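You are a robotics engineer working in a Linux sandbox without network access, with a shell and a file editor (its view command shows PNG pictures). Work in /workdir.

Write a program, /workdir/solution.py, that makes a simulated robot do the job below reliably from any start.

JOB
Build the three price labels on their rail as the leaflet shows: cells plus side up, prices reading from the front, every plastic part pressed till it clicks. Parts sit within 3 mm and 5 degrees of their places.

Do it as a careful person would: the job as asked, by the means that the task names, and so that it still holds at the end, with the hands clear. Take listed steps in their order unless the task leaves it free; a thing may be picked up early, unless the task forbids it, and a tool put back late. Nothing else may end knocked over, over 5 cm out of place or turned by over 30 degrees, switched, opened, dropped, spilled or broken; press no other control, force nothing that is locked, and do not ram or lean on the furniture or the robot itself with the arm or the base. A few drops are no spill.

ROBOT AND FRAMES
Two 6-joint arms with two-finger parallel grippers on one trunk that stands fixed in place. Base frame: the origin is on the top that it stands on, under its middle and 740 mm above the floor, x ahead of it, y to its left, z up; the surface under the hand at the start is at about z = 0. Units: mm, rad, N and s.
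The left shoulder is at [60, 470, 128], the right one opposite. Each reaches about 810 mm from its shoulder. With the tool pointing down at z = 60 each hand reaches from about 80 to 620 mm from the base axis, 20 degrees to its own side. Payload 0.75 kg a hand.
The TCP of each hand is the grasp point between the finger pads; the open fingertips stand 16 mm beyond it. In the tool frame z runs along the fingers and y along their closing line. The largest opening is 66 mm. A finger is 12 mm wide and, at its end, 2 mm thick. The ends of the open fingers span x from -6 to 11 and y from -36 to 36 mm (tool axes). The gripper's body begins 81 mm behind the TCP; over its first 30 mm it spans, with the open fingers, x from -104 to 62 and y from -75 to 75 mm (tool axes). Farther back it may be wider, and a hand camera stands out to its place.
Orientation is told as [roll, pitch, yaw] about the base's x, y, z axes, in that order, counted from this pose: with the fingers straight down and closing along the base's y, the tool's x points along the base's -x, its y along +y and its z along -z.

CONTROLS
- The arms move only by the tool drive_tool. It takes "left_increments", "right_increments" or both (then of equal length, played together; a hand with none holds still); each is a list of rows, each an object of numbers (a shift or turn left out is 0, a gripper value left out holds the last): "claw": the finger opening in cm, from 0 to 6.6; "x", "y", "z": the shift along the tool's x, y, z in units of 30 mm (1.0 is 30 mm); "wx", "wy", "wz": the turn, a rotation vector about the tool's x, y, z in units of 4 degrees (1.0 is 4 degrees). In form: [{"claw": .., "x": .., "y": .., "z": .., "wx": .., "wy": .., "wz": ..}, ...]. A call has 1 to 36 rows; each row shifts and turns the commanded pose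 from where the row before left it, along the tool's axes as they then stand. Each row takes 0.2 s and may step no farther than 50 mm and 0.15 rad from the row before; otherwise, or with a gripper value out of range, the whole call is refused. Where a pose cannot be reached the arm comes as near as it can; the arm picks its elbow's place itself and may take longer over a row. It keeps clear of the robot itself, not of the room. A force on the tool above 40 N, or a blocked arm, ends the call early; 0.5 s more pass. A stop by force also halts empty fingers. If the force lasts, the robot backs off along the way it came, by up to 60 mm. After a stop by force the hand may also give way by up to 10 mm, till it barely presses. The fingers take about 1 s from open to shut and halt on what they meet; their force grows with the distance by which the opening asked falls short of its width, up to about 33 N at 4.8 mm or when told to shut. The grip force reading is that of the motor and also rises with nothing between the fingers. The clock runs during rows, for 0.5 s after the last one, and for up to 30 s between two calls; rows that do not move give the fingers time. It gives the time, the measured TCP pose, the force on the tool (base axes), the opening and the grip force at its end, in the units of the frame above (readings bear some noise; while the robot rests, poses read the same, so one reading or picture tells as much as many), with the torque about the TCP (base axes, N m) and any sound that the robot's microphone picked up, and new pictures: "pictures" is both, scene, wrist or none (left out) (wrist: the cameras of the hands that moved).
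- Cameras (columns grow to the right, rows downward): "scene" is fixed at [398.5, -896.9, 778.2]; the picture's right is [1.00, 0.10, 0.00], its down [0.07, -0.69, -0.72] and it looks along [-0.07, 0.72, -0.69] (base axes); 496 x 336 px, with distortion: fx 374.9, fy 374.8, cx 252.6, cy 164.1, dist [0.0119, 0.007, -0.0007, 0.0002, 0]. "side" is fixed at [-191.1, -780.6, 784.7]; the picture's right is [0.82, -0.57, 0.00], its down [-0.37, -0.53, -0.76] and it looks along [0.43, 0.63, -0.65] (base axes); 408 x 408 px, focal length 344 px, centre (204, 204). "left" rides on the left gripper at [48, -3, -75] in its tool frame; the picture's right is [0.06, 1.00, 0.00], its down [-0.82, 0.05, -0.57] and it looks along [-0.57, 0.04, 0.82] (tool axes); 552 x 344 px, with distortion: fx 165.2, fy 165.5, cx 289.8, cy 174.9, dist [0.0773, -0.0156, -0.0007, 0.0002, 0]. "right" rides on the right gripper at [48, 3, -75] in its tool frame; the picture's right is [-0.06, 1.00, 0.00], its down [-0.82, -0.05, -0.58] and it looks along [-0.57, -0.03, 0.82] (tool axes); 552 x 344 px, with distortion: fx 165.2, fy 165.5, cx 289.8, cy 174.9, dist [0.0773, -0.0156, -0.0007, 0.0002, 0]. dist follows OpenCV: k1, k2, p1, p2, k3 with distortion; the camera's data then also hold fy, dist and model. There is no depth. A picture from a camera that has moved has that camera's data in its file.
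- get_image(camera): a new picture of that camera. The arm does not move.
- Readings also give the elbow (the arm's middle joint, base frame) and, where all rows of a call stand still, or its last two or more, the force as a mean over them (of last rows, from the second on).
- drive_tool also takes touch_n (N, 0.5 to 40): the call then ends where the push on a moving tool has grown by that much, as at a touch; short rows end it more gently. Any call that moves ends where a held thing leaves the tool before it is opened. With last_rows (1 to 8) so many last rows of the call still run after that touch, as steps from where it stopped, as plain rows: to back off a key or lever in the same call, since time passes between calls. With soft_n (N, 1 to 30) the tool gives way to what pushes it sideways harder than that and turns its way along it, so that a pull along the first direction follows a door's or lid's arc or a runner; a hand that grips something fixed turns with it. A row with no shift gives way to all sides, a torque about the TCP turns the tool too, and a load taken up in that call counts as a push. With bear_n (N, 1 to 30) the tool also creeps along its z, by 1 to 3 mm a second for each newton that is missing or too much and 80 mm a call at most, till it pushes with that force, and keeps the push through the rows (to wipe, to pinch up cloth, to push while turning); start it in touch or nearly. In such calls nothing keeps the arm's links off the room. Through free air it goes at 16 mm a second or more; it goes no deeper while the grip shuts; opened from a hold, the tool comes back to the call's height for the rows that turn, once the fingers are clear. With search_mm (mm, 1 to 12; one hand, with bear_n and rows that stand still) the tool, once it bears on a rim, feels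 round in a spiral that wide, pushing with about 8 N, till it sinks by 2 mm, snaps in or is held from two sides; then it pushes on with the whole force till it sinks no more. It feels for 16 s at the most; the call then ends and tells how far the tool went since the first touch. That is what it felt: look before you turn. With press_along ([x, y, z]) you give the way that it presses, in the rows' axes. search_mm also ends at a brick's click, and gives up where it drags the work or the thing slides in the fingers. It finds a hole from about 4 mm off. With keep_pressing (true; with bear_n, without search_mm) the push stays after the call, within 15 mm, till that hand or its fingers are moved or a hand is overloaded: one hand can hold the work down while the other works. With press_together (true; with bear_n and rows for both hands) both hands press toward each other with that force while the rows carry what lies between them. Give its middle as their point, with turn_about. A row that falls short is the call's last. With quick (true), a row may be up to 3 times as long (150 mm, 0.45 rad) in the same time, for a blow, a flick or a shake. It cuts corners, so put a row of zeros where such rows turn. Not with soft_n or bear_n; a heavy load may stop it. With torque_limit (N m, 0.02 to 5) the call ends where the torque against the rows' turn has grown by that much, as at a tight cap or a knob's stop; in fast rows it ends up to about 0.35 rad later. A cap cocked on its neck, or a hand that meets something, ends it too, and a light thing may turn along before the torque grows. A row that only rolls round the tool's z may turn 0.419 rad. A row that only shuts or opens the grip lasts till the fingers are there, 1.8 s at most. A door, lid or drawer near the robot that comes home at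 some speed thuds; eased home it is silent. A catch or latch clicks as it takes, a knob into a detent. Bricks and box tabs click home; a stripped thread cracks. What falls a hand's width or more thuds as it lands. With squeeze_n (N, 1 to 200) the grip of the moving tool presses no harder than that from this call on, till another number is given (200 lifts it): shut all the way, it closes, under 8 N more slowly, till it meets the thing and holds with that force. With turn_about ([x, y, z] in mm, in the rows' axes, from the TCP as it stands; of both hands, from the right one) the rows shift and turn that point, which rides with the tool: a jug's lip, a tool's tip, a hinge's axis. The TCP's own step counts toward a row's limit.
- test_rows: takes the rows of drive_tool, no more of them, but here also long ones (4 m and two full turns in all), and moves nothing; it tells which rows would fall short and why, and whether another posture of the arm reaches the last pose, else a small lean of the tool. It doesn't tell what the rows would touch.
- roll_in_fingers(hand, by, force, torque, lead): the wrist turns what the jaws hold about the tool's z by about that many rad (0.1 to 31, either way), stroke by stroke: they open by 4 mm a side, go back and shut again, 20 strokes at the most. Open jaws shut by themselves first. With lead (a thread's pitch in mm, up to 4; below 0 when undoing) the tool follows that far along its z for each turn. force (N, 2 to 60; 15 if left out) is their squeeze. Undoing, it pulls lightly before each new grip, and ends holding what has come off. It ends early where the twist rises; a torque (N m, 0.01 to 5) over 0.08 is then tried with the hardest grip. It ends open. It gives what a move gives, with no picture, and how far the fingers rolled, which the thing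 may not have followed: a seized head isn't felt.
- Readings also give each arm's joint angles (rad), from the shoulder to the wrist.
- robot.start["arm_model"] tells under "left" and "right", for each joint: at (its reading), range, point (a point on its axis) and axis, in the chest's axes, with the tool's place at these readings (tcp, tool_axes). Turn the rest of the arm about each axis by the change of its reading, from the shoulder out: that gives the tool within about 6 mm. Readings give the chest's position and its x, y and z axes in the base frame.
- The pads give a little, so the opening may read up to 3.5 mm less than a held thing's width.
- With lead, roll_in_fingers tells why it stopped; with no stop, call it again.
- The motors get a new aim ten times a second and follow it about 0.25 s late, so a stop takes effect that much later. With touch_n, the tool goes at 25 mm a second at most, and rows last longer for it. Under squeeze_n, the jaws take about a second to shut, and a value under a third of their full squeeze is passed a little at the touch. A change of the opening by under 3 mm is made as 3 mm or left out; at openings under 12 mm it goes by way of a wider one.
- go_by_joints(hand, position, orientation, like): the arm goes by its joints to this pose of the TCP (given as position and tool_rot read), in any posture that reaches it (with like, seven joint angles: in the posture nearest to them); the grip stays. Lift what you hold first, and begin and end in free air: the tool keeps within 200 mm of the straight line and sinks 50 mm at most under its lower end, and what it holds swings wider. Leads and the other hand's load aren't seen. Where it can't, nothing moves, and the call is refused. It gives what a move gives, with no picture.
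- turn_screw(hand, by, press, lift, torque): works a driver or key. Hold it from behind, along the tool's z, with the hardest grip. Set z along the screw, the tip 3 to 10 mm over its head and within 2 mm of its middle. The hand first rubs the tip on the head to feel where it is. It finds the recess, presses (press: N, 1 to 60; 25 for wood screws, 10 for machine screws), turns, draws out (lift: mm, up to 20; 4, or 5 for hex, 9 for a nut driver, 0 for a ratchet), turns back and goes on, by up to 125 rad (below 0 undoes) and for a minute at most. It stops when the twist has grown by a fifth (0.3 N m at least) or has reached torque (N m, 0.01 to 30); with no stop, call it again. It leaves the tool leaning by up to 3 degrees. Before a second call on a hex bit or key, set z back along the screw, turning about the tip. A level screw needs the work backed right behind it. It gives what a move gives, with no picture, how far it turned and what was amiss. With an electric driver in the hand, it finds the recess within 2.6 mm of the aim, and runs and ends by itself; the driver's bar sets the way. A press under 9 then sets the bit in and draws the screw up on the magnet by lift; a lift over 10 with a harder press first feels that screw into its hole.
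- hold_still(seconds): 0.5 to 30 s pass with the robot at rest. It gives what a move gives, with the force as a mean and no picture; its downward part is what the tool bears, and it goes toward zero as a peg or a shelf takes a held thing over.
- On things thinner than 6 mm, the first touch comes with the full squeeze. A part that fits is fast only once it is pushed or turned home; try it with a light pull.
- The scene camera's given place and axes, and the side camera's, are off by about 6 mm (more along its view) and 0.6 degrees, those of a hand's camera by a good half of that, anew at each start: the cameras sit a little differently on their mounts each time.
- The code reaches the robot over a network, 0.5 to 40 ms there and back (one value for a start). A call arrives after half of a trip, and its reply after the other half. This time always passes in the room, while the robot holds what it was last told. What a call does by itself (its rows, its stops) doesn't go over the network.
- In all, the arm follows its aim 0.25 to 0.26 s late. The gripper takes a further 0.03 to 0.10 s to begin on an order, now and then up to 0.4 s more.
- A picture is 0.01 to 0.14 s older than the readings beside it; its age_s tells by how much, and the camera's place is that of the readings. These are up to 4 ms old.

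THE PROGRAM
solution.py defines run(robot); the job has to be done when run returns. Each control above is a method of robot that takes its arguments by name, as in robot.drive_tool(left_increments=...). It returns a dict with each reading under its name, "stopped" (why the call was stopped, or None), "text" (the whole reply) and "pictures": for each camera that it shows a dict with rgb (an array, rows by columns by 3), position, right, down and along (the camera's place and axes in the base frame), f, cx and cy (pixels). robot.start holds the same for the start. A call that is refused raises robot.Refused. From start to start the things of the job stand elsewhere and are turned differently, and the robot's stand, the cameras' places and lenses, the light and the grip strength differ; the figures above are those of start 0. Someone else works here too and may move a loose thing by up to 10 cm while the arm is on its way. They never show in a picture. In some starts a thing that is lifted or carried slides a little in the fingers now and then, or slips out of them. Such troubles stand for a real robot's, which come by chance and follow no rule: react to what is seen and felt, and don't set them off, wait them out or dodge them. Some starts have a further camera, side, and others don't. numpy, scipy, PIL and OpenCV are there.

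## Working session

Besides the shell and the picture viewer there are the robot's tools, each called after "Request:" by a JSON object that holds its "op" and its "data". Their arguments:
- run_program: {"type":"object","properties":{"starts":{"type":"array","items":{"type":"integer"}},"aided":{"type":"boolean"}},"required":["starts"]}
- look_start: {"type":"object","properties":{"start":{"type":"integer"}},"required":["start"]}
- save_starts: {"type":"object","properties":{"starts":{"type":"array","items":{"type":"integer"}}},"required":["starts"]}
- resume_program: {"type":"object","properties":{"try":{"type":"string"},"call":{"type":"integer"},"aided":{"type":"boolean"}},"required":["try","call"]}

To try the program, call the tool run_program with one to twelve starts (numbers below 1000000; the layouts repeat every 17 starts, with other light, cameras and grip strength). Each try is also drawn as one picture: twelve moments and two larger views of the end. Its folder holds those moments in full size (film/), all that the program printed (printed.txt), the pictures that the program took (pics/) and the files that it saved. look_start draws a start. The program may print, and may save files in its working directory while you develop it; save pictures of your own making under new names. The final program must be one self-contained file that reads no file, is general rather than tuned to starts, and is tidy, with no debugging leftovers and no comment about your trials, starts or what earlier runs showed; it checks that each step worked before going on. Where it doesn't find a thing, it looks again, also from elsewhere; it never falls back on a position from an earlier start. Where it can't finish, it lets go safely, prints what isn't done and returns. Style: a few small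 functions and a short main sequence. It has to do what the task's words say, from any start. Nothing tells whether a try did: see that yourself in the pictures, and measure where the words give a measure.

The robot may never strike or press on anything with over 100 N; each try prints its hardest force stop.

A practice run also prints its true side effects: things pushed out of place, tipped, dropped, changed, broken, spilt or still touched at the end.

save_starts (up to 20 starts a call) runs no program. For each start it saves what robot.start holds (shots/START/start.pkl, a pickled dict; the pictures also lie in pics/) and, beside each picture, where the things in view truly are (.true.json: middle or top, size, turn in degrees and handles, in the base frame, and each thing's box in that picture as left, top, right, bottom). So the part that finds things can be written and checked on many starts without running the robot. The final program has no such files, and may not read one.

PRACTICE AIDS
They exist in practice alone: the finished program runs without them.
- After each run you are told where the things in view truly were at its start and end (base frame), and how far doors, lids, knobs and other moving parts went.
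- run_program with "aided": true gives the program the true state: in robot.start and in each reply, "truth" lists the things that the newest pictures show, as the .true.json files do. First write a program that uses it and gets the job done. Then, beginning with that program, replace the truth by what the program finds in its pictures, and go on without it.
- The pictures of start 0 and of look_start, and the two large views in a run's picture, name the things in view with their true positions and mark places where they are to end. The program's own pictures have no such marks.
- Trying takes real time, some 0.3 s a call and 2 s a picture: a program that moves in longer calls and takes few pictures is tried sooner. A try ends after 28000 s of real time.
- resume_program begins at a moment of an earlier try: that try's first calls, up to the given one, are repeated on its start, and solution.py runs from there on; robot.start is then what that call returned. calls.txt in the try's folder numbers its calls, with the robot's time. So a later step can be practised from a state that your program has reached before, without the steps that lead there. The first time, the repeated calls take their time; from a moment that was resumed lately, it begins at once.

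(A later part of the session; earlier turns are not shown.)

Request:
{"op": "run_program", "data": {"starts": [0]}}

```text
start 0: the program crashed; ended at 497 s after 565 calls; force stops 0; side effects: prices cell is still touched; picture: runs/020_start0/film.png
truly, at the start (base frame, mm): coin cell middle [250.0, 18.0, 19.0], turned -94.0 degrees; coin cell middle [247.0, -38.0, 19.0], turned -69.0 degrees; coin cell middle [243.0, -94.0, 19.0], turned -69.0 degrees; coin cell middle [240.0, -150.0, 19.0], turned -44.0 degrees; coin cell middle [236.0, -206.0, 19.0], turned -44.0 degrees; coin cell middle [233.0, -262.0, 19.0], turned -19.0 degrees; blue label back middle [129.0, 102.0, 9.0], turned -127.0 degrees; blue price display middle [547.0, -460.0, 6.0], turned -169.0 degrees; pink label back middle [452.0, 68.0, 9.0], turned 15.0 degrees; pink price display middle [462.0, -181.0, 6.0], turned -144.0 degrees; orange label back middle [259.0, 148.0, 9.0], turned 112.0 degrees; orange price display middle [293.0, -373.0, 6.0], turned 179.0 degrees; black end cap middle [433.0, 222.0, 9.0], turned 145.0 degrees; black end cap middle [438.0, -302.0, 9.0], turned -175.0 degrees; cell holder middle [241.0, -122.0, 8.0], turned -94.0 degrees; price rail leaflet middle [630.0, -122.0, 133.0], turned -90.0 degrees
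truly, at the end (base frame, mm): coin cell middle [330.0, 6.0, 54.0], turned -94.0 degrees; coin cell middle [247.0, -38.0, 19.0], turned -69.0 degrees; coin cell middle [243.0, -94.0, 19.0], turned -69.0 degrees; coin cell middle [240.0, -150.0, 19.0], turned -44.0 degrees; coin cell middle [236.0, -206.0, 19.0], turned -44.0 degrees; coin cell middle [233.0, -262.0, 19.0], turned -19.0 degrees; blue label back middle [330.0, -10.0, 24.0], turned 90.0 degrees; blue price display middle [547.0, -460.0, 6.0], turned -169.0 degrees; pink label back middle [330.0, -110.0, 24.0], turned -90.0 degrees; pink price display middle [462.0, -181.0, 6.0], turned -144.0 degrees; orange label back middle [169.0, -9.0, 9.0], turned 90.0 degrees; orange price display middle [293.0, -373.0, 6.0], turned 179.0 degrees; black end cap middle [433.0, 222.0, 9.0], turned 145.0 degrees; black end cap middle [438.0, -302.0, 9.0], turned -175.0 degrees; cell holder middle [241.0, -122.0, 8.0], turned -94.0 degrees; price rail leaflet middle [630.0, -122.0, 133.0], turned -90.0 degrees
1 w49.1  norail 0.84/138
  #448 hold l 1 [-0.05 -0.02 -0.05  0.    0.19 -0.01] 0.88/243 w49.1  norail 0.92/145
CHECKPOINT s3 464
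STEP 3 cell
  plan cell left [3.14 0.  ] seat 0.1
  #470 sight l 4 [-0.65 -2.75 -1.01 -0.02  0.01  1.45]  w65.9  rail [-0.01  0.03  0.21  0.04  0.21  0.03] 0.92/593
  #472 sight l 3 [-0.28 -0.32 -0.64  0.    0.    0.  ]  w65.9  rail [-0.17 -0.25 -0.26 -0.07  0.19 -0.16] 0.88/536
  #477 hold l 1 [ 0.    0.02  0.35 -0.39 -0.02 -0.  ] 0.93/27 w23.0  rail [-0.04  0.11 -0.26 -0.01  0.26  0.11] 0.90/381
  #481 hold l 1 [-0.03 -0.   -0.13  0.01 -0.01  0.  ] 1.00/29 w23.0  rail [ 0.02 -0.54 -0.37 -0.09  0.04  0.01] 0.98/396
  #483 hold l 1 [-0.    0.03  0.14 -0.02 -0.02 -0.  ] 1.00/29 w23.0  rail [ 0.02  0.04 -0.03  0.01  0.02  0.05] 0.93/365
  lowered 2.7 False [-0.03  0.63  2.68  0.58  0.08  0.22] [-4.0, 6.8, 1.5]
  #501 hold l 1 [ 0.02  0.05  0.09 -0.09 -0.03  0.  ] 1.00/29 w23.0  rail [ 0.06 -0.04  0.05  0.06 -0.03 -0.08] 0.96/393
  #505 hold l 1 [-0.02  0.01  0.02  0.19 -0.01 -0.  ] 1.00/29 w23.0  rail [ 0.   -0.08 -0.19 -0.04  0.05 -0.  ] 0.93/364
  lowered 3.0 False [-0.27 -0.18  3.05  0.28  0.19 -0.06] [-4.0, 6.0, 3.9]
  #524 hold l 1 [ 0.02  0.04  0.04 -0.07 -0.02  0.  ] 1.00/29 w23.0  rail [-0.19  0.33  0.27  0.02 -0.08  0.06] 0.97/394
  #527 hold l 1 [-0.02 -0.01 -0.    0.15 -0.02 -0.  ] 1.00/29 w23.0  rail [ 0.25 -0.05 -0.19  0.03  0.07 -0.06] 0.94/370
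  lowered 5.2 False [-0.   -0.4   5.18 -0.01  0.02 -0.12] [-1.8, 3.2, 0.5]
  #542 hold l 1 [-0.   -0.02 -0.07 -0.1  -0.   -0.  ] 1.00/29 w23.0  rail [ 0.1   0.1  -0.04  0.07  0.01  0.01] 0.97/393
  #548 hold l 1 [-0.02  0.03  0.13  0.12 -0.   -0.  ] 1.00/28 w23.0  rail [-0.15 -0.35  0.24 -0.12  0.13  0.07] 0.93/366
  lowered 2.8 False [ 0.34  0.07  2.76  0.55  0.15 -0.06] [0.9, -0.9, 9.1]
cell: it does not go in
Traceback (most recent call last):
  File "solution.py", line 7, in run
    try: main(R,0,14)
         ~~~~^^^^^^^^
  File "/workdir/dev/core.py", line 887, in main
    install(bench, kind, seat)
    ~~~~~~~^^^^^^^^^^^^^^^^^^^
  File "/workdir/dev/core.py", line 859, in install
    insert(bench, hand, goal)
    ~~~~~~^^^^^^^^^^^^^^^^^^^
  File "/workdir/dev/core.py", line 839, in insert
    raise Trouble('it does not go in')
core.Trouble: it does not go in
```

```bash
cd /workdir; head -64 runs/020_start0/printed.txt | cut -c1-190; ls -la dev/src; ls runs | tail -3
```

```text
CHECKPOINT survey 84
STEP 0 blue back
  plan blue back left [3.14 0.  ] seat 0.8
  #93 sight l 1 [-2.01  0.47 -1.85 -1.37 -0.42 -0.31]  w65.9  norail 0.88/103
  #95 sight l 1 [-0.01  0.42  1.02 -0.19  0.22  0.06]  w65.9  norail 0.59/24
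  #103 hold l 1 [-0.1   0.8   1.57  1.47 -0.02 -0.09] 0.86/235 w49.1  norail 0.79/56
  #107 hold l 1 [-0.04 -0.09 -0.08 -0.1   0.04  0.04] 0.85/232 w49.1  rail [-0.4  -0.61 -0.07 -0.04  0.33 -0.24] 0.97/426
  #117 hold l 1 [-0.01  0.01  0.   -0.03  0.04 -0.  ] 0.86/236 w49.1  rail [ 0.23 -0.1  -0.15 -0.03  0.14  0.1 ] 0.96/429
   #138 drive_tool heard: snap
  lowered 2.5 True [ 0.06 -0.31  0.59  0.46  0.27 -0.01] [0.7, -1.0, 21.8]
  #142 seat l 1 [ 0.16 -0.64 -0.84 -0.79 -0.07  0.  ] 0.91/278 w65.9  rail [ 0.05  0.44  0.32  0.03 -0.06  0.08] 0.98/551
CHECKPOINT s1 142
STEP 1 pink back
  plan pink back left [ 3.14 -0.45] seat 5.9
  #148 sight l 1 [-1.59  0.35  0.32 -0.28  0.23 -0.01]  w65.9  norail 0.00/0
  #150 sight l 1 [ 0.06 -1.94 -0.08  1.51  0.41 -0.09]  w65.9  norail 0.00/0
  #156 hold l 1 [-0.06  2.18  0.47 -1.22 -0.04  0.18] 0.85/234 w49.1  norail 0.00/0
  #160 hold l 1 [-0.01  0.14  0.05  0.18 -0.06  0.07] 0.84/232 w49.1  norail 0.94/145
  #162 hold l 1 [-0.01 -0.08 -0.06 -0.09 -0.05 -0.05] 0.85/234 w49.1  rail [-0.82 -0.7  -0.31 -0.02  0.22 -0.14] 0.95/222
   #187 drive_tool heard: snap
  lowered 2.6 True [ 0.13 -0.5   0.46  0.55  0.24 -0.08] [4.1, -9.3, 24.7]
  #191 seat l 1 [ 0.16 -0.28  0.27 -0.3  -0.04  0.02] 0.93/271 w65.9  rail [ 0.38  0.48  0.19 -0.07 -0.02 -0.05] 0.98/334
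CHECKPOINT s2 191
STEP 2 orange back
  plan orange back left [3.14 0.  ] [-160.  100.] 5.7
  #209 sight l 1 [-1.04 -0.73 -0.36 -0.25  0.19 -0.37]  w65.9  rail [-0.69 -0.01 -0.47  0.15  0.14 -0.14] 0.93/592
  #211 sight l 1 [-0.16 -0.15  0.22 -0.54 -0.21  0.05]  w65.9  rail [ 0.46 -0.4   0.13 -0.09  0.06 -0.01] 0.82/507
  #216 hold l 1 [-0.17 -0.14  0.81  0.52 -0.    0.03] 0.90/248 w49.1  rail [-0.36 -0.17 -0.02  0.07 -0.01 -0.01] 0.88/501
  #220 hold l 1 [-0.04  0.03  0.09  0.03  0.13 -0.04] 0.88/242 w49.1  norail 0.92/142
  plan orange back left [3.14 0.  ] [-160.  100.] 5.3
  #284 sight l 1 [-1.15  0.11 -0.69 -0.29  0.08  0.02]  w65.9  rail [ 0.31 -0.33  0.86 -0.15 -0.04 -0.04] 0.90/271
  #286 sight l 1 [ 0.41  0.26  0.17 -0.02  0.39 -0.03]  w65.9  rail [-0.32 -0.53  0.35  0.1  -0.12  0.01] 0.94/248
  #290 hold l 1 [-0.16  0.53  0.94  0.2   0.08  0.16] 0.85/235 w49.1  norail 0.86/139
  #294 hold l 1 [-0.04 -0.02 -0.05  0.    0.12 -0.  ] 0.88/243 w49.1  norail 0.94/148
  plan orange back left [3.14 0.  ] [-160.  100.] 5.3
  #360 sight l 1 [-0.38 -2.13 -0.73 -0.47  0.18  0.06]  w65.9  rail [ 0.36 -0.05  0.41 -0.13 -0.03 -0.01] 0.89/257
  #362 sight l 1 [0.11 0.28 0.76 0.38 0.29 0.03]  w65.9  rail [-0.25 -0.09  0.33  0.05 -0.12  0.08] 0.93/240
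  #368 hold l 1 [-0.19 -0.84  0.68 -0.24 -0.06 -0.34] 0.88/242 w49.1  norail 0.89/140
  #372 hold l 1 [-0.02  0.01 -0.02 -0.03 -0.   -0.04] 0.88/240 w49.1  norail 0.88/143
  plan orange back left [3.14 0.  ] [-160.  100.] 5.3
  #437 sight l 1 [ 0.51 -1.68 -0.7  -0.42  0.34  0.03]  w65.9  rail [ 0.05 -0.09  0.3  -0.04 -0.06 -0.  ] 0.88/248
  #439 sight l 1 [ 0.29  0.31  0.39  0.18 -0.02 -0.01]  w65.9  rail [-0.18 -0.43  0.54  0.09 -0.1  -0.01] 0.90/240
  #444 hold l 1 [-0.16  0.37  0.73  0.1   0.2   0.05] 0.88/241 w49.1  norail 0.84/138
  #448 hold l 1 [-0.05 -0.02 -0.05  0.    0.19 -0.01] 0.88/243 w49.1  norail 0.92/145
CHECKPOINT s3 464
STEP 3 cell
  plan cell left [3.14 0.  ] seat 0.1
  #470 sight l 4 [-0.65 -2.75 -1.01 -0.02  0.01  1.45]  w65.9  rail [-0.01  0.03  0.21  0.04  0.21  0.03] 0.92/593
  #472 sight l 3 [-0.28 -0.32 -0.64  0.    0.    0.  ]  w65.9  rail [-0.17 -0.25 -0.26 -0.07  0.19 -0.16] 0.88/536
  #477 hold l 1 [ 0.    0.02  0.35 -0.39 -0.02 -0.  ] 0.93/27 w23.0  rail [-0.04  0.11 -0.26 -0.01  0.26  0.11] 0.90/381
  #481 hold l 1 [-0.03 -0.   -0.13  0.01 -0.01  0.  ] 1.00/29 w23.0  rail [ 0.02 -0.54 -0.37 -0.09  0.04  0.01] 0.98/396
  #483 hold l 1 [-0.    0.03  0.14 -0.02 -0.02 -0.  ] 1.00/29 w23.0  rail [ 0.02  0.04 -0.03  0.01  0.02  0.05] 0.93/365
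  lowered 2.7 False [-0.03  0.63  2.68  0.58  0.08  0.22] [-4.0, 6.8, 1.5]
  #501 hold l 1 [ 0.02  0.05  0.09 -0.09 -0.03  0.  ] 1.00/29 w23.0  rail [ 0.06 -0.04  0.05  0.06 -0.03 -0.08] 0.96/393
  #505 hold l 1 [-0.02  0.01  0.02  0.19 -0.01 -0.  ] 1.00/29 w23.0  rail [ 0.   -0.08 -0.19 -0.04  0.05 -0.  ] 0.93/364
  lowered 3.0 False [-0.27 -0.18  3.05  0.28  0.19 -0.06] [-4.0, 6.0, 3.9]
  #524 hold l 1 [ 0.02  0.04  0.04 -0.07 -0.02  0.  ] 1.00/29 w23.0  rail [-0.19  0.33  0.27  0.02 -0.08  0.06] 0.97/394
  #527 hold l 1 [-0.02 -0.01 -0.    0.15 -0.02 -0.  ] 1.00/29 w23.0  rail [ 0.25 -0.05 -0.19  0.03  0.07 -0.06] 0.94/370
  lowered 5.2 False [-0.   -0.4   5.18 -0.01  0.02 -0.12] [-1.8, 3.2, 0.5]
  #542 hold l 1 [-0.   -0.02 -0.07 -0.1  -0.   -0.  ] 1.00/29 w23.0  rail [ 0.1   0.1  -0.04  0.07  0.01  0.01] 0.97/393
  #548 hold l 1 [-0.02  0.03  0.13  0.12 -0.   -0.  ] 1.00/28 w23.0  rail [-0.15 -0.35  0.24 -0.12  0.13  0.07] 0.93/366
  lowered 2.8 False [ 0.34  0.07  2.76  0.55  0.15 -0.06] [0.9, -0.9, 9.1]
cell: it does not go in
Traceback (most recent call last):
total 64
drwxr-xr-x 2 agent agent  4096 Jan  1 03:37 .
drwxr-xr-x 4 agent agent  4096 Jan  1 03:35 ..
-rw-r--r-- 1 agent agent  4842 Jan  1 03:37 a_geo.py
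-rw-r--r-- 1 agent agent 11253 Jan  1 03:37 b_see.py
-rw-r--r-- 1 agent agent 12645 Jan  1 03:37 c_hand.py
-rw-r--r-- 1 agent agent  9084 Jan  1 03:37 d_bench.py
-rw-r--r-- 1 agent agent  5570 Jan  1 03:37 e_job.py
019_start7
019_start8
020_start0
```

View /workdir/runs/020_start0/film.png

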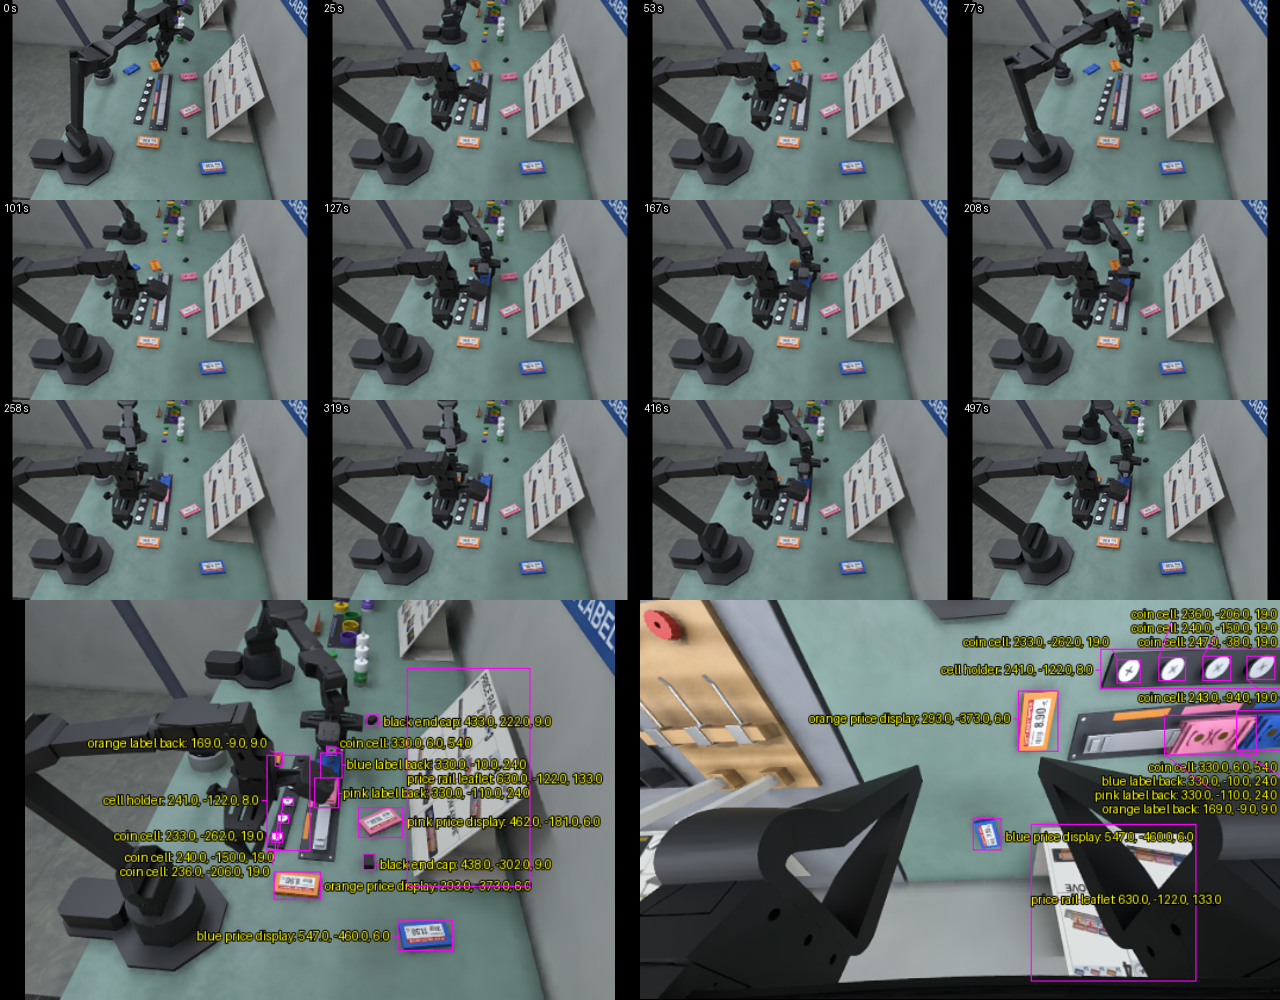

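```bash
cd /workdir; wc -l dev/src/*.py; cat dev/src/a_geo.py
```

```text
  117 dev/src/a_geo.py
  196 dev/src/b_see.py
  246 dev/src/c_hand.py
  186 dev/src/d_bench.py
  145 dev/src/e_job.py
  890 total
"""Builds three price labels on their rail, with two arms and their hand cameras.

Places are 4x4 poses in the rail's frame (mm): x across the rail and away from the robot, y along
it to the left, z up from the table. A part's frame is the same, with its origin under its middle.
The tool's frame has its origin between the fingertips.
"""
from collections import namedtuple
from contextlib import suppress
from itertools import product

import cv2
import numpy as np
from numpy.linalg import inv, norm
from scipy import ndimage
from scipy.optimize import least_squares
from scipy.spatial.transform import Rotation


# ---------------------------------------------------------------- poses

def pose(p=(0, 0, 0), r=(0, 0, 0)):
    """The pose with position p and rotation vector r; both may be stacks."""
    p, r = np.broadcast_arrays(np.array(p, float), np.array(r, float))
    T = np.zeros(p.shape[:-1] + (4, 4))
    T[..., :3, :3] = Rotation.from_rotvec(r.reshape(-1, 3).copy()).as_matrix().reshape(p.shape + (3,))
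    T[..., :3, 3], T[..., 3, 3] = p, 1
    return T


def flat(x=0, y=0, z=0, yaw=0):
    return pose((x, y, z), (0, 0, yaw))


def above(T, height):
    return flat(z=height) @ T


def frame(axes, p=(0, 0, 0)):
    return pose(p, Rotation.from_matrix(np.transpose(axes)).as_rotvec())


def gap(A, B):
    """The shift and the turn from A to B, in A's axes."""
    D = inv(A) @ B
    turn = Rotation.from_matrix(D[..., :3, :3].reshape(-1, 3, 3)).as_rotvec()
    return np.concatenate([D[..., :3, 3], turn.reshape(D.shape[:-2] + (3,))], -1)


def apply(T, points):
    return points @ np.swapaxes(T[..., :3, :3], -1, -2) + T[..., None, :3, 3]


def apart(A, B):
    return norm(A[..., :2, 3] - B[..., :2, 3], axis=-1)


def lattice(*axes):
    return np.stack(np.meshgrid(*axes, indexing='ij'), -1).reshape(-1, len(axes)).astype(float)


# ---------------------------------------------------------------- shapes

Shape = namedtuple('Shape', 'points tangents boxes')
Kind = namedtuple('Kind', 'name colour shape size grip yaws turns')


def box(width, length, low, high, x=0, y=0):
    return np.array([[x - width / 2, y - length / 2, low], [x + width / 2, y + length / 2, high]])


def line(a, b, step=3):
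    a, b = np.array(a, float), np.array(b, float)
    n = max(2, int(norm(b - a) / step))
    return np.linspace(a, b, n + 2)[1:-1], np.tile((b - a) / norm(b - a), (n, 1))


def arc(radius, z, y=0, middle=0, span=2 * np.pi, n=16):
    a = middle + span * ((np.arange(n) + 0.5) / n - 0.5)
    return (np.c_[radius * np.cos(a), y + radius * np.sin(a), np.full(n, z)],
            np.c_[-np.sin(a), np.cos(a), np.zeros(n)])


def outline(b, step=3):
    corners = np.unique(lattice(*b.T), axis=0)
    return [line(p, q, step) for p, q in product(corners, corners) if (p <= q).all() and (p < q).sum() == 1]


def shape(boxes, marks=(), step=3):
    """The edges of a solid made of boxes, and those of the marks on it."""
    edges = list(marks)
    for P, T in (edge for b in boxes for edge in outline(b, step)):
        around = [P + 0.05 * d for d in lattice(*[[0] if t else [-1, 1] for t in T[0]])]
        filled = sum(np.any([((b[0] < Q) & (Q < b[1])).all(1) for b in boxes], 0) for Q in around)
        edges.append((P[filled % 2 == 1], T[filled % 2 == 1]))
    return Shape(*map(np.vstack, zip(*edges)), list(boxes))


SLOTS = {'blue': 100, 'pink': 0, 'orange': -100}
STRIP_X, BAR_TOP, POST_Y, WELL_Y, BACK_FLOOR, BACK_CHANNEL = -36.3, 21.2, 169.1, 16.6, 12.1, 6.5
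RAIL = shape([box(79.5, 389.3, 0, 4.4, -5), box(29.5, 360, 4.4, BAR_TOP)]
             + [box(22.4, 7.9, BAR_TOP, 24.9, 0, y) for y in (-150, -50, 50, 150)]
             + [box(18.7, 10.9, BAR_TOP, 28.8, 0, y) for y in (-POST_Y, POST_Y)],
             [e for y in SLOTS.values() for e in outline(box(11, 80, 4.4, 4.4, STRIP_X, y), 4)], 4)
BACK = shape([box(49.7, 90, BACK_CHANNEL, BACK_FLOOR)]
             + [box(8.95, 90, 0, BACK_CHANNEL, x) for x in (-20.375, 20.375)]
             + [box(43, 5.8, BACK_FLOOR, 17.1, 0, y) for y in (-38.5, 38.5)],
             [arc(6, BACK_FLOOR, y) for y in (-WELL_Y, WELL_Y)]
             + [arc(r, 15.7, y, a, 1.4, 7) for r, y, a in product((13.6, 15.7), (-WELL_Y, WELL_Y), (-1.57, 1.57))])
DISPLAY = shape([box(50, 90, 0, 11)], outline(box(34.4, 72, 11, 11, 0.4)) + [line((9.3, -34, 11), (9.3, 34, 11))])
CAP = shape([box(30, 22, 0, 17)], step=2)
CELL = shape([], [arc(12.25, 5, n=48)])

BACKS = {c: Kind(c + ' back', c, BACK, (49.7, 90, 12.1), 3, [0], [0, np.pi]) for c in SLOTS}
DISPLAYS = {c: Kind(c + ' display', c, DISPLAY, (50, 90, 11), 3, [0, np.pi], [0]) for c in SLOTS}
END_CAP = Kind('end cap', 'black', CAP, (30, 22, 17), 6, np.arange(6) * np.pi / 6, [0, np.pi])
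COIN_CELL = Kind('cell', 'white', CELL, (24.5, 24.5, 5), 0, [0], [0])
KINDS = [*BACKS.values(), *DISPLAYS.values(), END_CAP, COIN_CELL]
```

```bash
cd /workdir; cat dev/src/c_hand.py
```

```text
# ---------------------------------------------------------------- the arms

TIPS = flat(4, 0, 16)
DOWN = frame([(-1, 0, 0), (0, 1, 0), (0, 0, -1)])
WRIST, REACH = np.array([[-4, 0, -216]]), 588
SAG, PLAY = np.array([0, -18, -8, 0, 0, 0]) / 1e3, np.array([5.5, 11, 7, 1.5, 1.5, 4]) / 1e3
LEARNING, STIFFNESS = np.array([0.1, 0.5, 0.5, 0.1, 0.15, 0.1]), np.array([43, 265, 227, 50, 40, 10]) * 1e3
LEVER, SIDEWAYS = np.array([1, 1, 1, 200, 200, 200]), [0, 1, 5]


class Trouble(Exception):
    """A step did not work."""


class Hand:
    """An arm with its gripper and camera. Its model is corrected from every view of the rail."""

    def __init__(self, robot, side):
        self.robot, self.side, self.sign = robot, side, 1 if side == 'left' else -1
        model, chest = robot.start['arm_model'][side], robot.start['chest position']
        self.zero, self.limits, point, axis = (np.delete(model[k], 2, 0) for k in ('at', 'range', 'point', 'axis'))
        self.twists = np.zeros((6, 4, 4))
        for twist, p, a in zip(self.twists, point + chest, axis / norm(axis, axis=1)[:, None]):
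            twist[:3] = np.c_[np.cross(np.eye(3), a), np.cross(p, a)]
        self.shoulder, self.home = point[1] + chest, frame(model['tool_axes'], np.add(model['tcp'], chest))
        self.errors, self.sightings, self.fix = np.zeros(13), [], np.eye(4)
        self.clicked, self.load, self.hold = False, None, None
        self.note(robot.start)
        self.aim, self.sag = self.q, SAG
        pic = robot.start['pictures'][side]
        self.mount = inv(self.tool(self.q)) @ frame([pic['right'], pic['down'], pic['along']], pic['position'])
        self.rays, self.table = pixel_rays(pic), np.median(pic['rgb'][:100], (0, 1)) + 8

    def tcp(self, q):
        """The pose that the robot reads at these joint angles, in its base frame."""
        a = (q - self.zero)[..., None, None]
        turns = np.eye(4) + np.sin(a) * self.twists + (1 - np.cos(a)) * (self.twists @ self.twists)
        T = self.home
        for i in range(5, -1, -1):
            T = turns[..., i, :, :] @ T
        return T

    def base(self, errors=None):
        x, y, yaw = (self.errors if errors is None else errors)[:3]
        return flat(x, y, 0, yaw)

    def tool(self, q, errors=None):
        """Where the fingertips truly are. The errors: the base's place, joint offsets, flex, camera turn."""
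        e = self.errors if errors is None else errors
        load = np.sin(q[..., 1:2] + q[..., 2:3] * (0, 0, 1, 0, 0, 0)) * np.r_[0, e[8:10], 0, 0, 0]
        T = self.base(e) @ self.tcp(q + np.r_[0, e[3:8]] + load) @ TIPS @ pose(r=e[10:])
        return self.fix @ T if errors is None else T

    def jacobian(self, q, model):
        T = model(q[..., None, :] + np.eye(7, 6, -1) * 1e-5)
        return T[..., 0, :, :], np.swapaxes(gap(T[..., :1, :, :], T[..., 1:, :, :]), -1, -2) / 1e-5

    def solve(self, goal, q=None):
        """The joint angles for a pose, or a stack of them, and how far they miss it."""
        fresh = q is None
        if fresh:
            way = (inv(self.base()) @ goal)[..., :3, 3] - self.shoulder
            q = np.zeros(way.shape[:-1] + (6,)) + (0, 0.2, 1.4, 0, 1.5, 0)
            q[..., 0] = -self.sign * np.arctan2(way[..., 1], way[..., 0])
            q[..., 5] = gap(self.tool(q), goal)[..., 5] * np.sign(self.jacobian(self.q, self.tcp)[1][5, 5])
        for _ in range(25):
            T, J = self.jacobian(q, self.tool)
            miss, J = gap(T, goal) * LEVER, J * LEVER[:, None]
            if abs(miss).max() < 0.02:
                break
            Jt = np.swapaxes(J, -1, -2)
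            step = np.linalg.solve(Jt @ J + 30 * np.eye(6), Jt @ miss[..., None])[..., 0]
            q = q + step / np.maximum(1, abs(step).max(-1, keepdims=True) / 0.4)
            q[..., :5] = np.clip(q[..., :5], *self.limits[:5].T)
        if fresh:
            q[..., 5] = (q[..., 5] + np.pi) % (2 * np.pi) - np.pi
        return q, norm(miss, axis=-1)

    def note(self, reply):
        """Takes in a reply; the joint readings are coarse and are refined by the position reading."""
        self.reply, self.opening = reply, reply[self.side + '_grip_width']
        self.clicked |= any(sound in reply.get('heard', '') for sound in ('snap', 'click'))
        q = np.delete(reply[self.side + '_joint angles'], 2)
        T, J = self.jacobian(q, self.tcp)
        self.q = q + np.linalg.pinv(J[:3]) @ gap(T, pose(reply[self.side + '_position']))[:3]

    def calibrate_mount(self, views):
        """Places the camera against the fingertips, which all its pictures show."""
        view = View(self, dict(views[0].pic, rgb=np.percentile([v.rgb for v in views], 75, axis=0)))
        view.place, view.clear = self.mount, np.ones_like(view.clear)
        tips = shape([], [line(*finger(self.opening, side)[i:i + 2], 1.5) for side in (-1, 1) for i in (0, 2, 3)])
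        found = view.best_fit(tips, np.eye(4), (4, 4, 4, 1e-4, 1e-4, 1e-4), 8, (14, 10, 6, 3, 2))
        self.mount = inv(found.pose) @ self.mount
        return found.share > 0.7

    def calibrate(self, view, rail):
        """Learns from a fit of the rail, and makes the model true for this very place."""
        if not self.sightings:
            self.errors[:3] = gap(rail.pose, self.base())[[0, 1, 5]]
        true = inv(rail.pose) @ view.place @ inv(self.mount)
        nudge = np.eye(6) * 1e-5
        carry = gap(true, pose(nudge[:, :3], nudge[:, 3:]) @ true).T / 1e-5
        spread = carry @ inv(rail.info + np.eye(6) * 1e-3) @ carry.T + np.diag(0.4 / LEVER) ** 2
        self.sightings.append((view.q, true, inv(np.linalg.cholesky(spread))))
        q, tools, weights = map(np.array, zip(*self.sightings))
        usual = np.r_[1e3, 1e3, 10, 0.01, 0.01, 0.04, 0.04, 0.04, 0.008, 0.008, 0.005, 0.005, 0.005]
        self.errors = least_squares(
            lambda e: np.r_[(weights @ gap(tools, self.tool(q, e))[..., None]).ravel(), e / usual],
            self.errors, method='lm', x_scale='jac').x
        self.fix = true @ inv(self.tool(view.q, self.errors))
        view.place = true @ self.mount

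    def here(self):
        return self.tool(self.q)

    def look(self):
        return View(self, self.drive([self.aim], pictures='wrist')['pictures'][self.side])

    def reset_aim(self):
        """Sets the robot's aim outright, since rows only tell steps from it."""
        self.aim = self.q + self.sag
        T = self.tcp(self.aim) @ DOWN
        angles = Rotation.from_matrix(T[:3, :3]).as_euler('xyz')
        self.note(self.robot.go_by_joints(hand=self.side, position=T[:3, 3].tolist(), orientation=angles.tolist(),
                                          like=self.reply[self.side + '_joint angles']))

    def rows(self, aims):
        T = self.tcp(np.array([self.aim, *aims]))
        steps = gap(T[:-1], T[1:]) / np.repeat([30, np.radians(4)], 3)
        return [dict(zip(('x', 'y', 'z', 'wx', 'wy', 'wz'), step.tolist())) for step in steps]

    def can_follow(self, path):
        return 'short' not in self.robot.test_rows(**{self.side + '_increments': self.rows(path + self.sag)})['text']

    def drive(self, aims, claw=None, **options):
        """Plays joint aims as rows, and returns the reply."""
        for i in range(0, len(aims), 36):
            rows = [row if claw is None else dict(row, claw=claw) for row in self.rows(aims[i:i + 36])]
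            self.note(self.robot.drive_tool(**{self.side + '_increments': rows}, **options))
            self.aim = aims[i:i + 36][-1]
            if self.reply['stopped']:
                why = self.reply['stopped']
                self.reset_aim()
                raise Trouble(why)
        return self.reply

    def grip(self, shut):
        self.drive([self.aim] * 7, 0 if shut else 6.6)

    def follow(self, path, stride=30):
        """Goes along joint angles. While a joint moves, its aim leads it by what friction and weight take."""
        path = np.array([self.q, *path])
        T = self.tcp(path)
        steps = gap(T[:-1], T[1:])
        cost = np.r_[0, np.cumsum(np.maximum(norm(steps[:, :3], axis=1) / stride, norm(steps[:, 3:], axis=1) / 0.1))]
        marks = np.linspace(0, cost[-1], 2 + int(cost[-1]))
        aims, way, last = [], np.zeros(6), self.q
        for q in np.array([np.interp(marks[1:], cost, angles) for angles in path.T]).T:
            moves = abs(q - last) > 8e-4
            way[moves] = np.sign(q - last)[moves]
            aims += [] if aims else [last + self.sag + way * PLAY]
            last = np.where(moves, q, last)
            aims.append(last + self.sag + way * PLAY)
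        self.drive(aims + [aims[-1], last + self.sag])
        self.sag = np.clip(self.sag + LEARNING * (last - self.q) * (way != 0), SAG - 0.025, SAG + 0.025)

    def straight(self, goal, stride=10):
        here = self.here()
        step = gap(here, goal) * np.linspace(0, 1, 9)[1:, None]
        self.follow(self.solve(here @ pose(step[:, :3], step[:, 3:]), np.tile(self.q, (8, 1)))[0], stride)

    def rise(self, height):
        self.straight(self.in_reach(above(self.here(), height)))

    def error(self, goal):
        """What is left to go and how each joint moves the tool, both in the rail's axes."""
        T, J = self.jacobian(self.q, self.tool)
        to_world = np.kron(np.eye(2), T[:3, :3])
        return to_world @ gap(T, goal), to_world @ J

    def settle(self, goal, within=0.8):
        """Goes to a pose close by. The last bit is left to the wrist, whose joints stick least."""
        for _ in range(12):
            miss, J = self.error(goal)
            if norm(miss[:2]) > 2.5 or abs(miss[2]) > 1 or norm(miss[3:5]) > 0.02:
                self.straight(goal)
            elif norm(miss[:2]) > within or abs(miss[5]) > 0.008:
                turn = np.r_[0, 0, 0, np.linalg.solve(J[SIDEWAYS, 3:], miss[SIDEWAYS])]
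                aim = self.q + turn + self.sag
                self.drive([aim + (0, 0, 0, 0, 0, 0.008), aim + PLAY * np.clip(turn / 0.003, -1, 1)])
            else:
                return
        if norm(self.error(goal)[0][:3]) > 3:
            raise Trouble('something is in the way')

    def lower(self, goal, within, patience):
        """Feels its way down: the shoulder bears lightly while the wrist steers. Returns the height left."""
        for _ in range(30):
            miss, J = self.error(goal)
            if -miss[2] < within or patience == 0:
                break
            step, moving = 1.5 / -J[2, 1], self.q[1] + self.sag[1] + PLAY[1]
            bearing = moving - 3 * J[2, 1] / STIFFNESS[1]
            aim = self.aim + np.r_[0, 0, 0, np.linalg.solve(J[SIDEWAYS, 3:], (miss - J[:, 1] * step)[SIDEWAYS]) / 2]
            aim[1] = np.clip(aim[1] + step, moving - 0.005, bearing)
            patience -= aim[1] == bearing
            self.drive([aim] * 2)
        return -self.error(goal)[0][2]

    def press(self):
        """Presses straight down, ever harder, till there is a click."""
        start, give = self.aim, -self.error(self.here())[1][2] / STIFFNESS
        for force in range(3, 36, 3):
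            if self.clicked or norm(self.reply[self.side + '_force']) > 34:
                break
            self.drive([start + give * force] * 3)
        return self.clicked

    def relax(self):
        self.drive(np.linspace(self.aim, self.q + self.sag, 5)[1:])

    def in_reach(self, T):
        """The poses drawn toward the shoulder as far as the arm's length demands."""
        arm = self.arm(T)
        most = np.sqrt(REACH ** 2 - arm[..., 2:] ** 2)
        return pose(arm * (1, 1, 0) * np.minimum(0, most / norm(arm[..., :2], axis=-1, keepdims=True) - 1)) @ T

    def arm(self, T):
        """The way from the shoulder to the wrist."""
        return apply(T, WRIST)[..., 0, :] - apply(self.base(), self.shoulder[None])[0]

    def route(self, goal, height=0, bulge=0):
        """Poses that go up to a height, across in a bow and down to the goal, and joint angles close to them."""
        t = np.r_[np.zeros(3), np.linspace(0, 1, 24), np.ones(3)][:, None]
        q = self.q + t * (self.solve(goal)[0] - self.q)
        T = self.tool(q)
        spin = np.diff(np.unwrap(np.arctan2(T[:, 1, 1], T[:, 0, 1]))).sum()
        lean = gap(T[0], flat(yaw=-spin) @ goal)[3:]
        T[:, :3, :3] = (pose(r=t * (0, 0, spin)) @ T[0] @ pose(r=t * lean))[:, :3, :3]
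        low = T[[0, -1], 2, 3]
        T[:, 2, 3] = np.interp(np.arange(30), (0, 3, 26, 29), (low[0], *np.maximum(low, height), low[1]))
        out = self.arm(T)[:, :2]
        T[:, :2, 3] += bulge * np.sin(np.pi * t) * out / norm(out, axis=1, keepdims=True)
        return np.array([T[0], *self.in_reach(T[1:-1]), goal]), q
```

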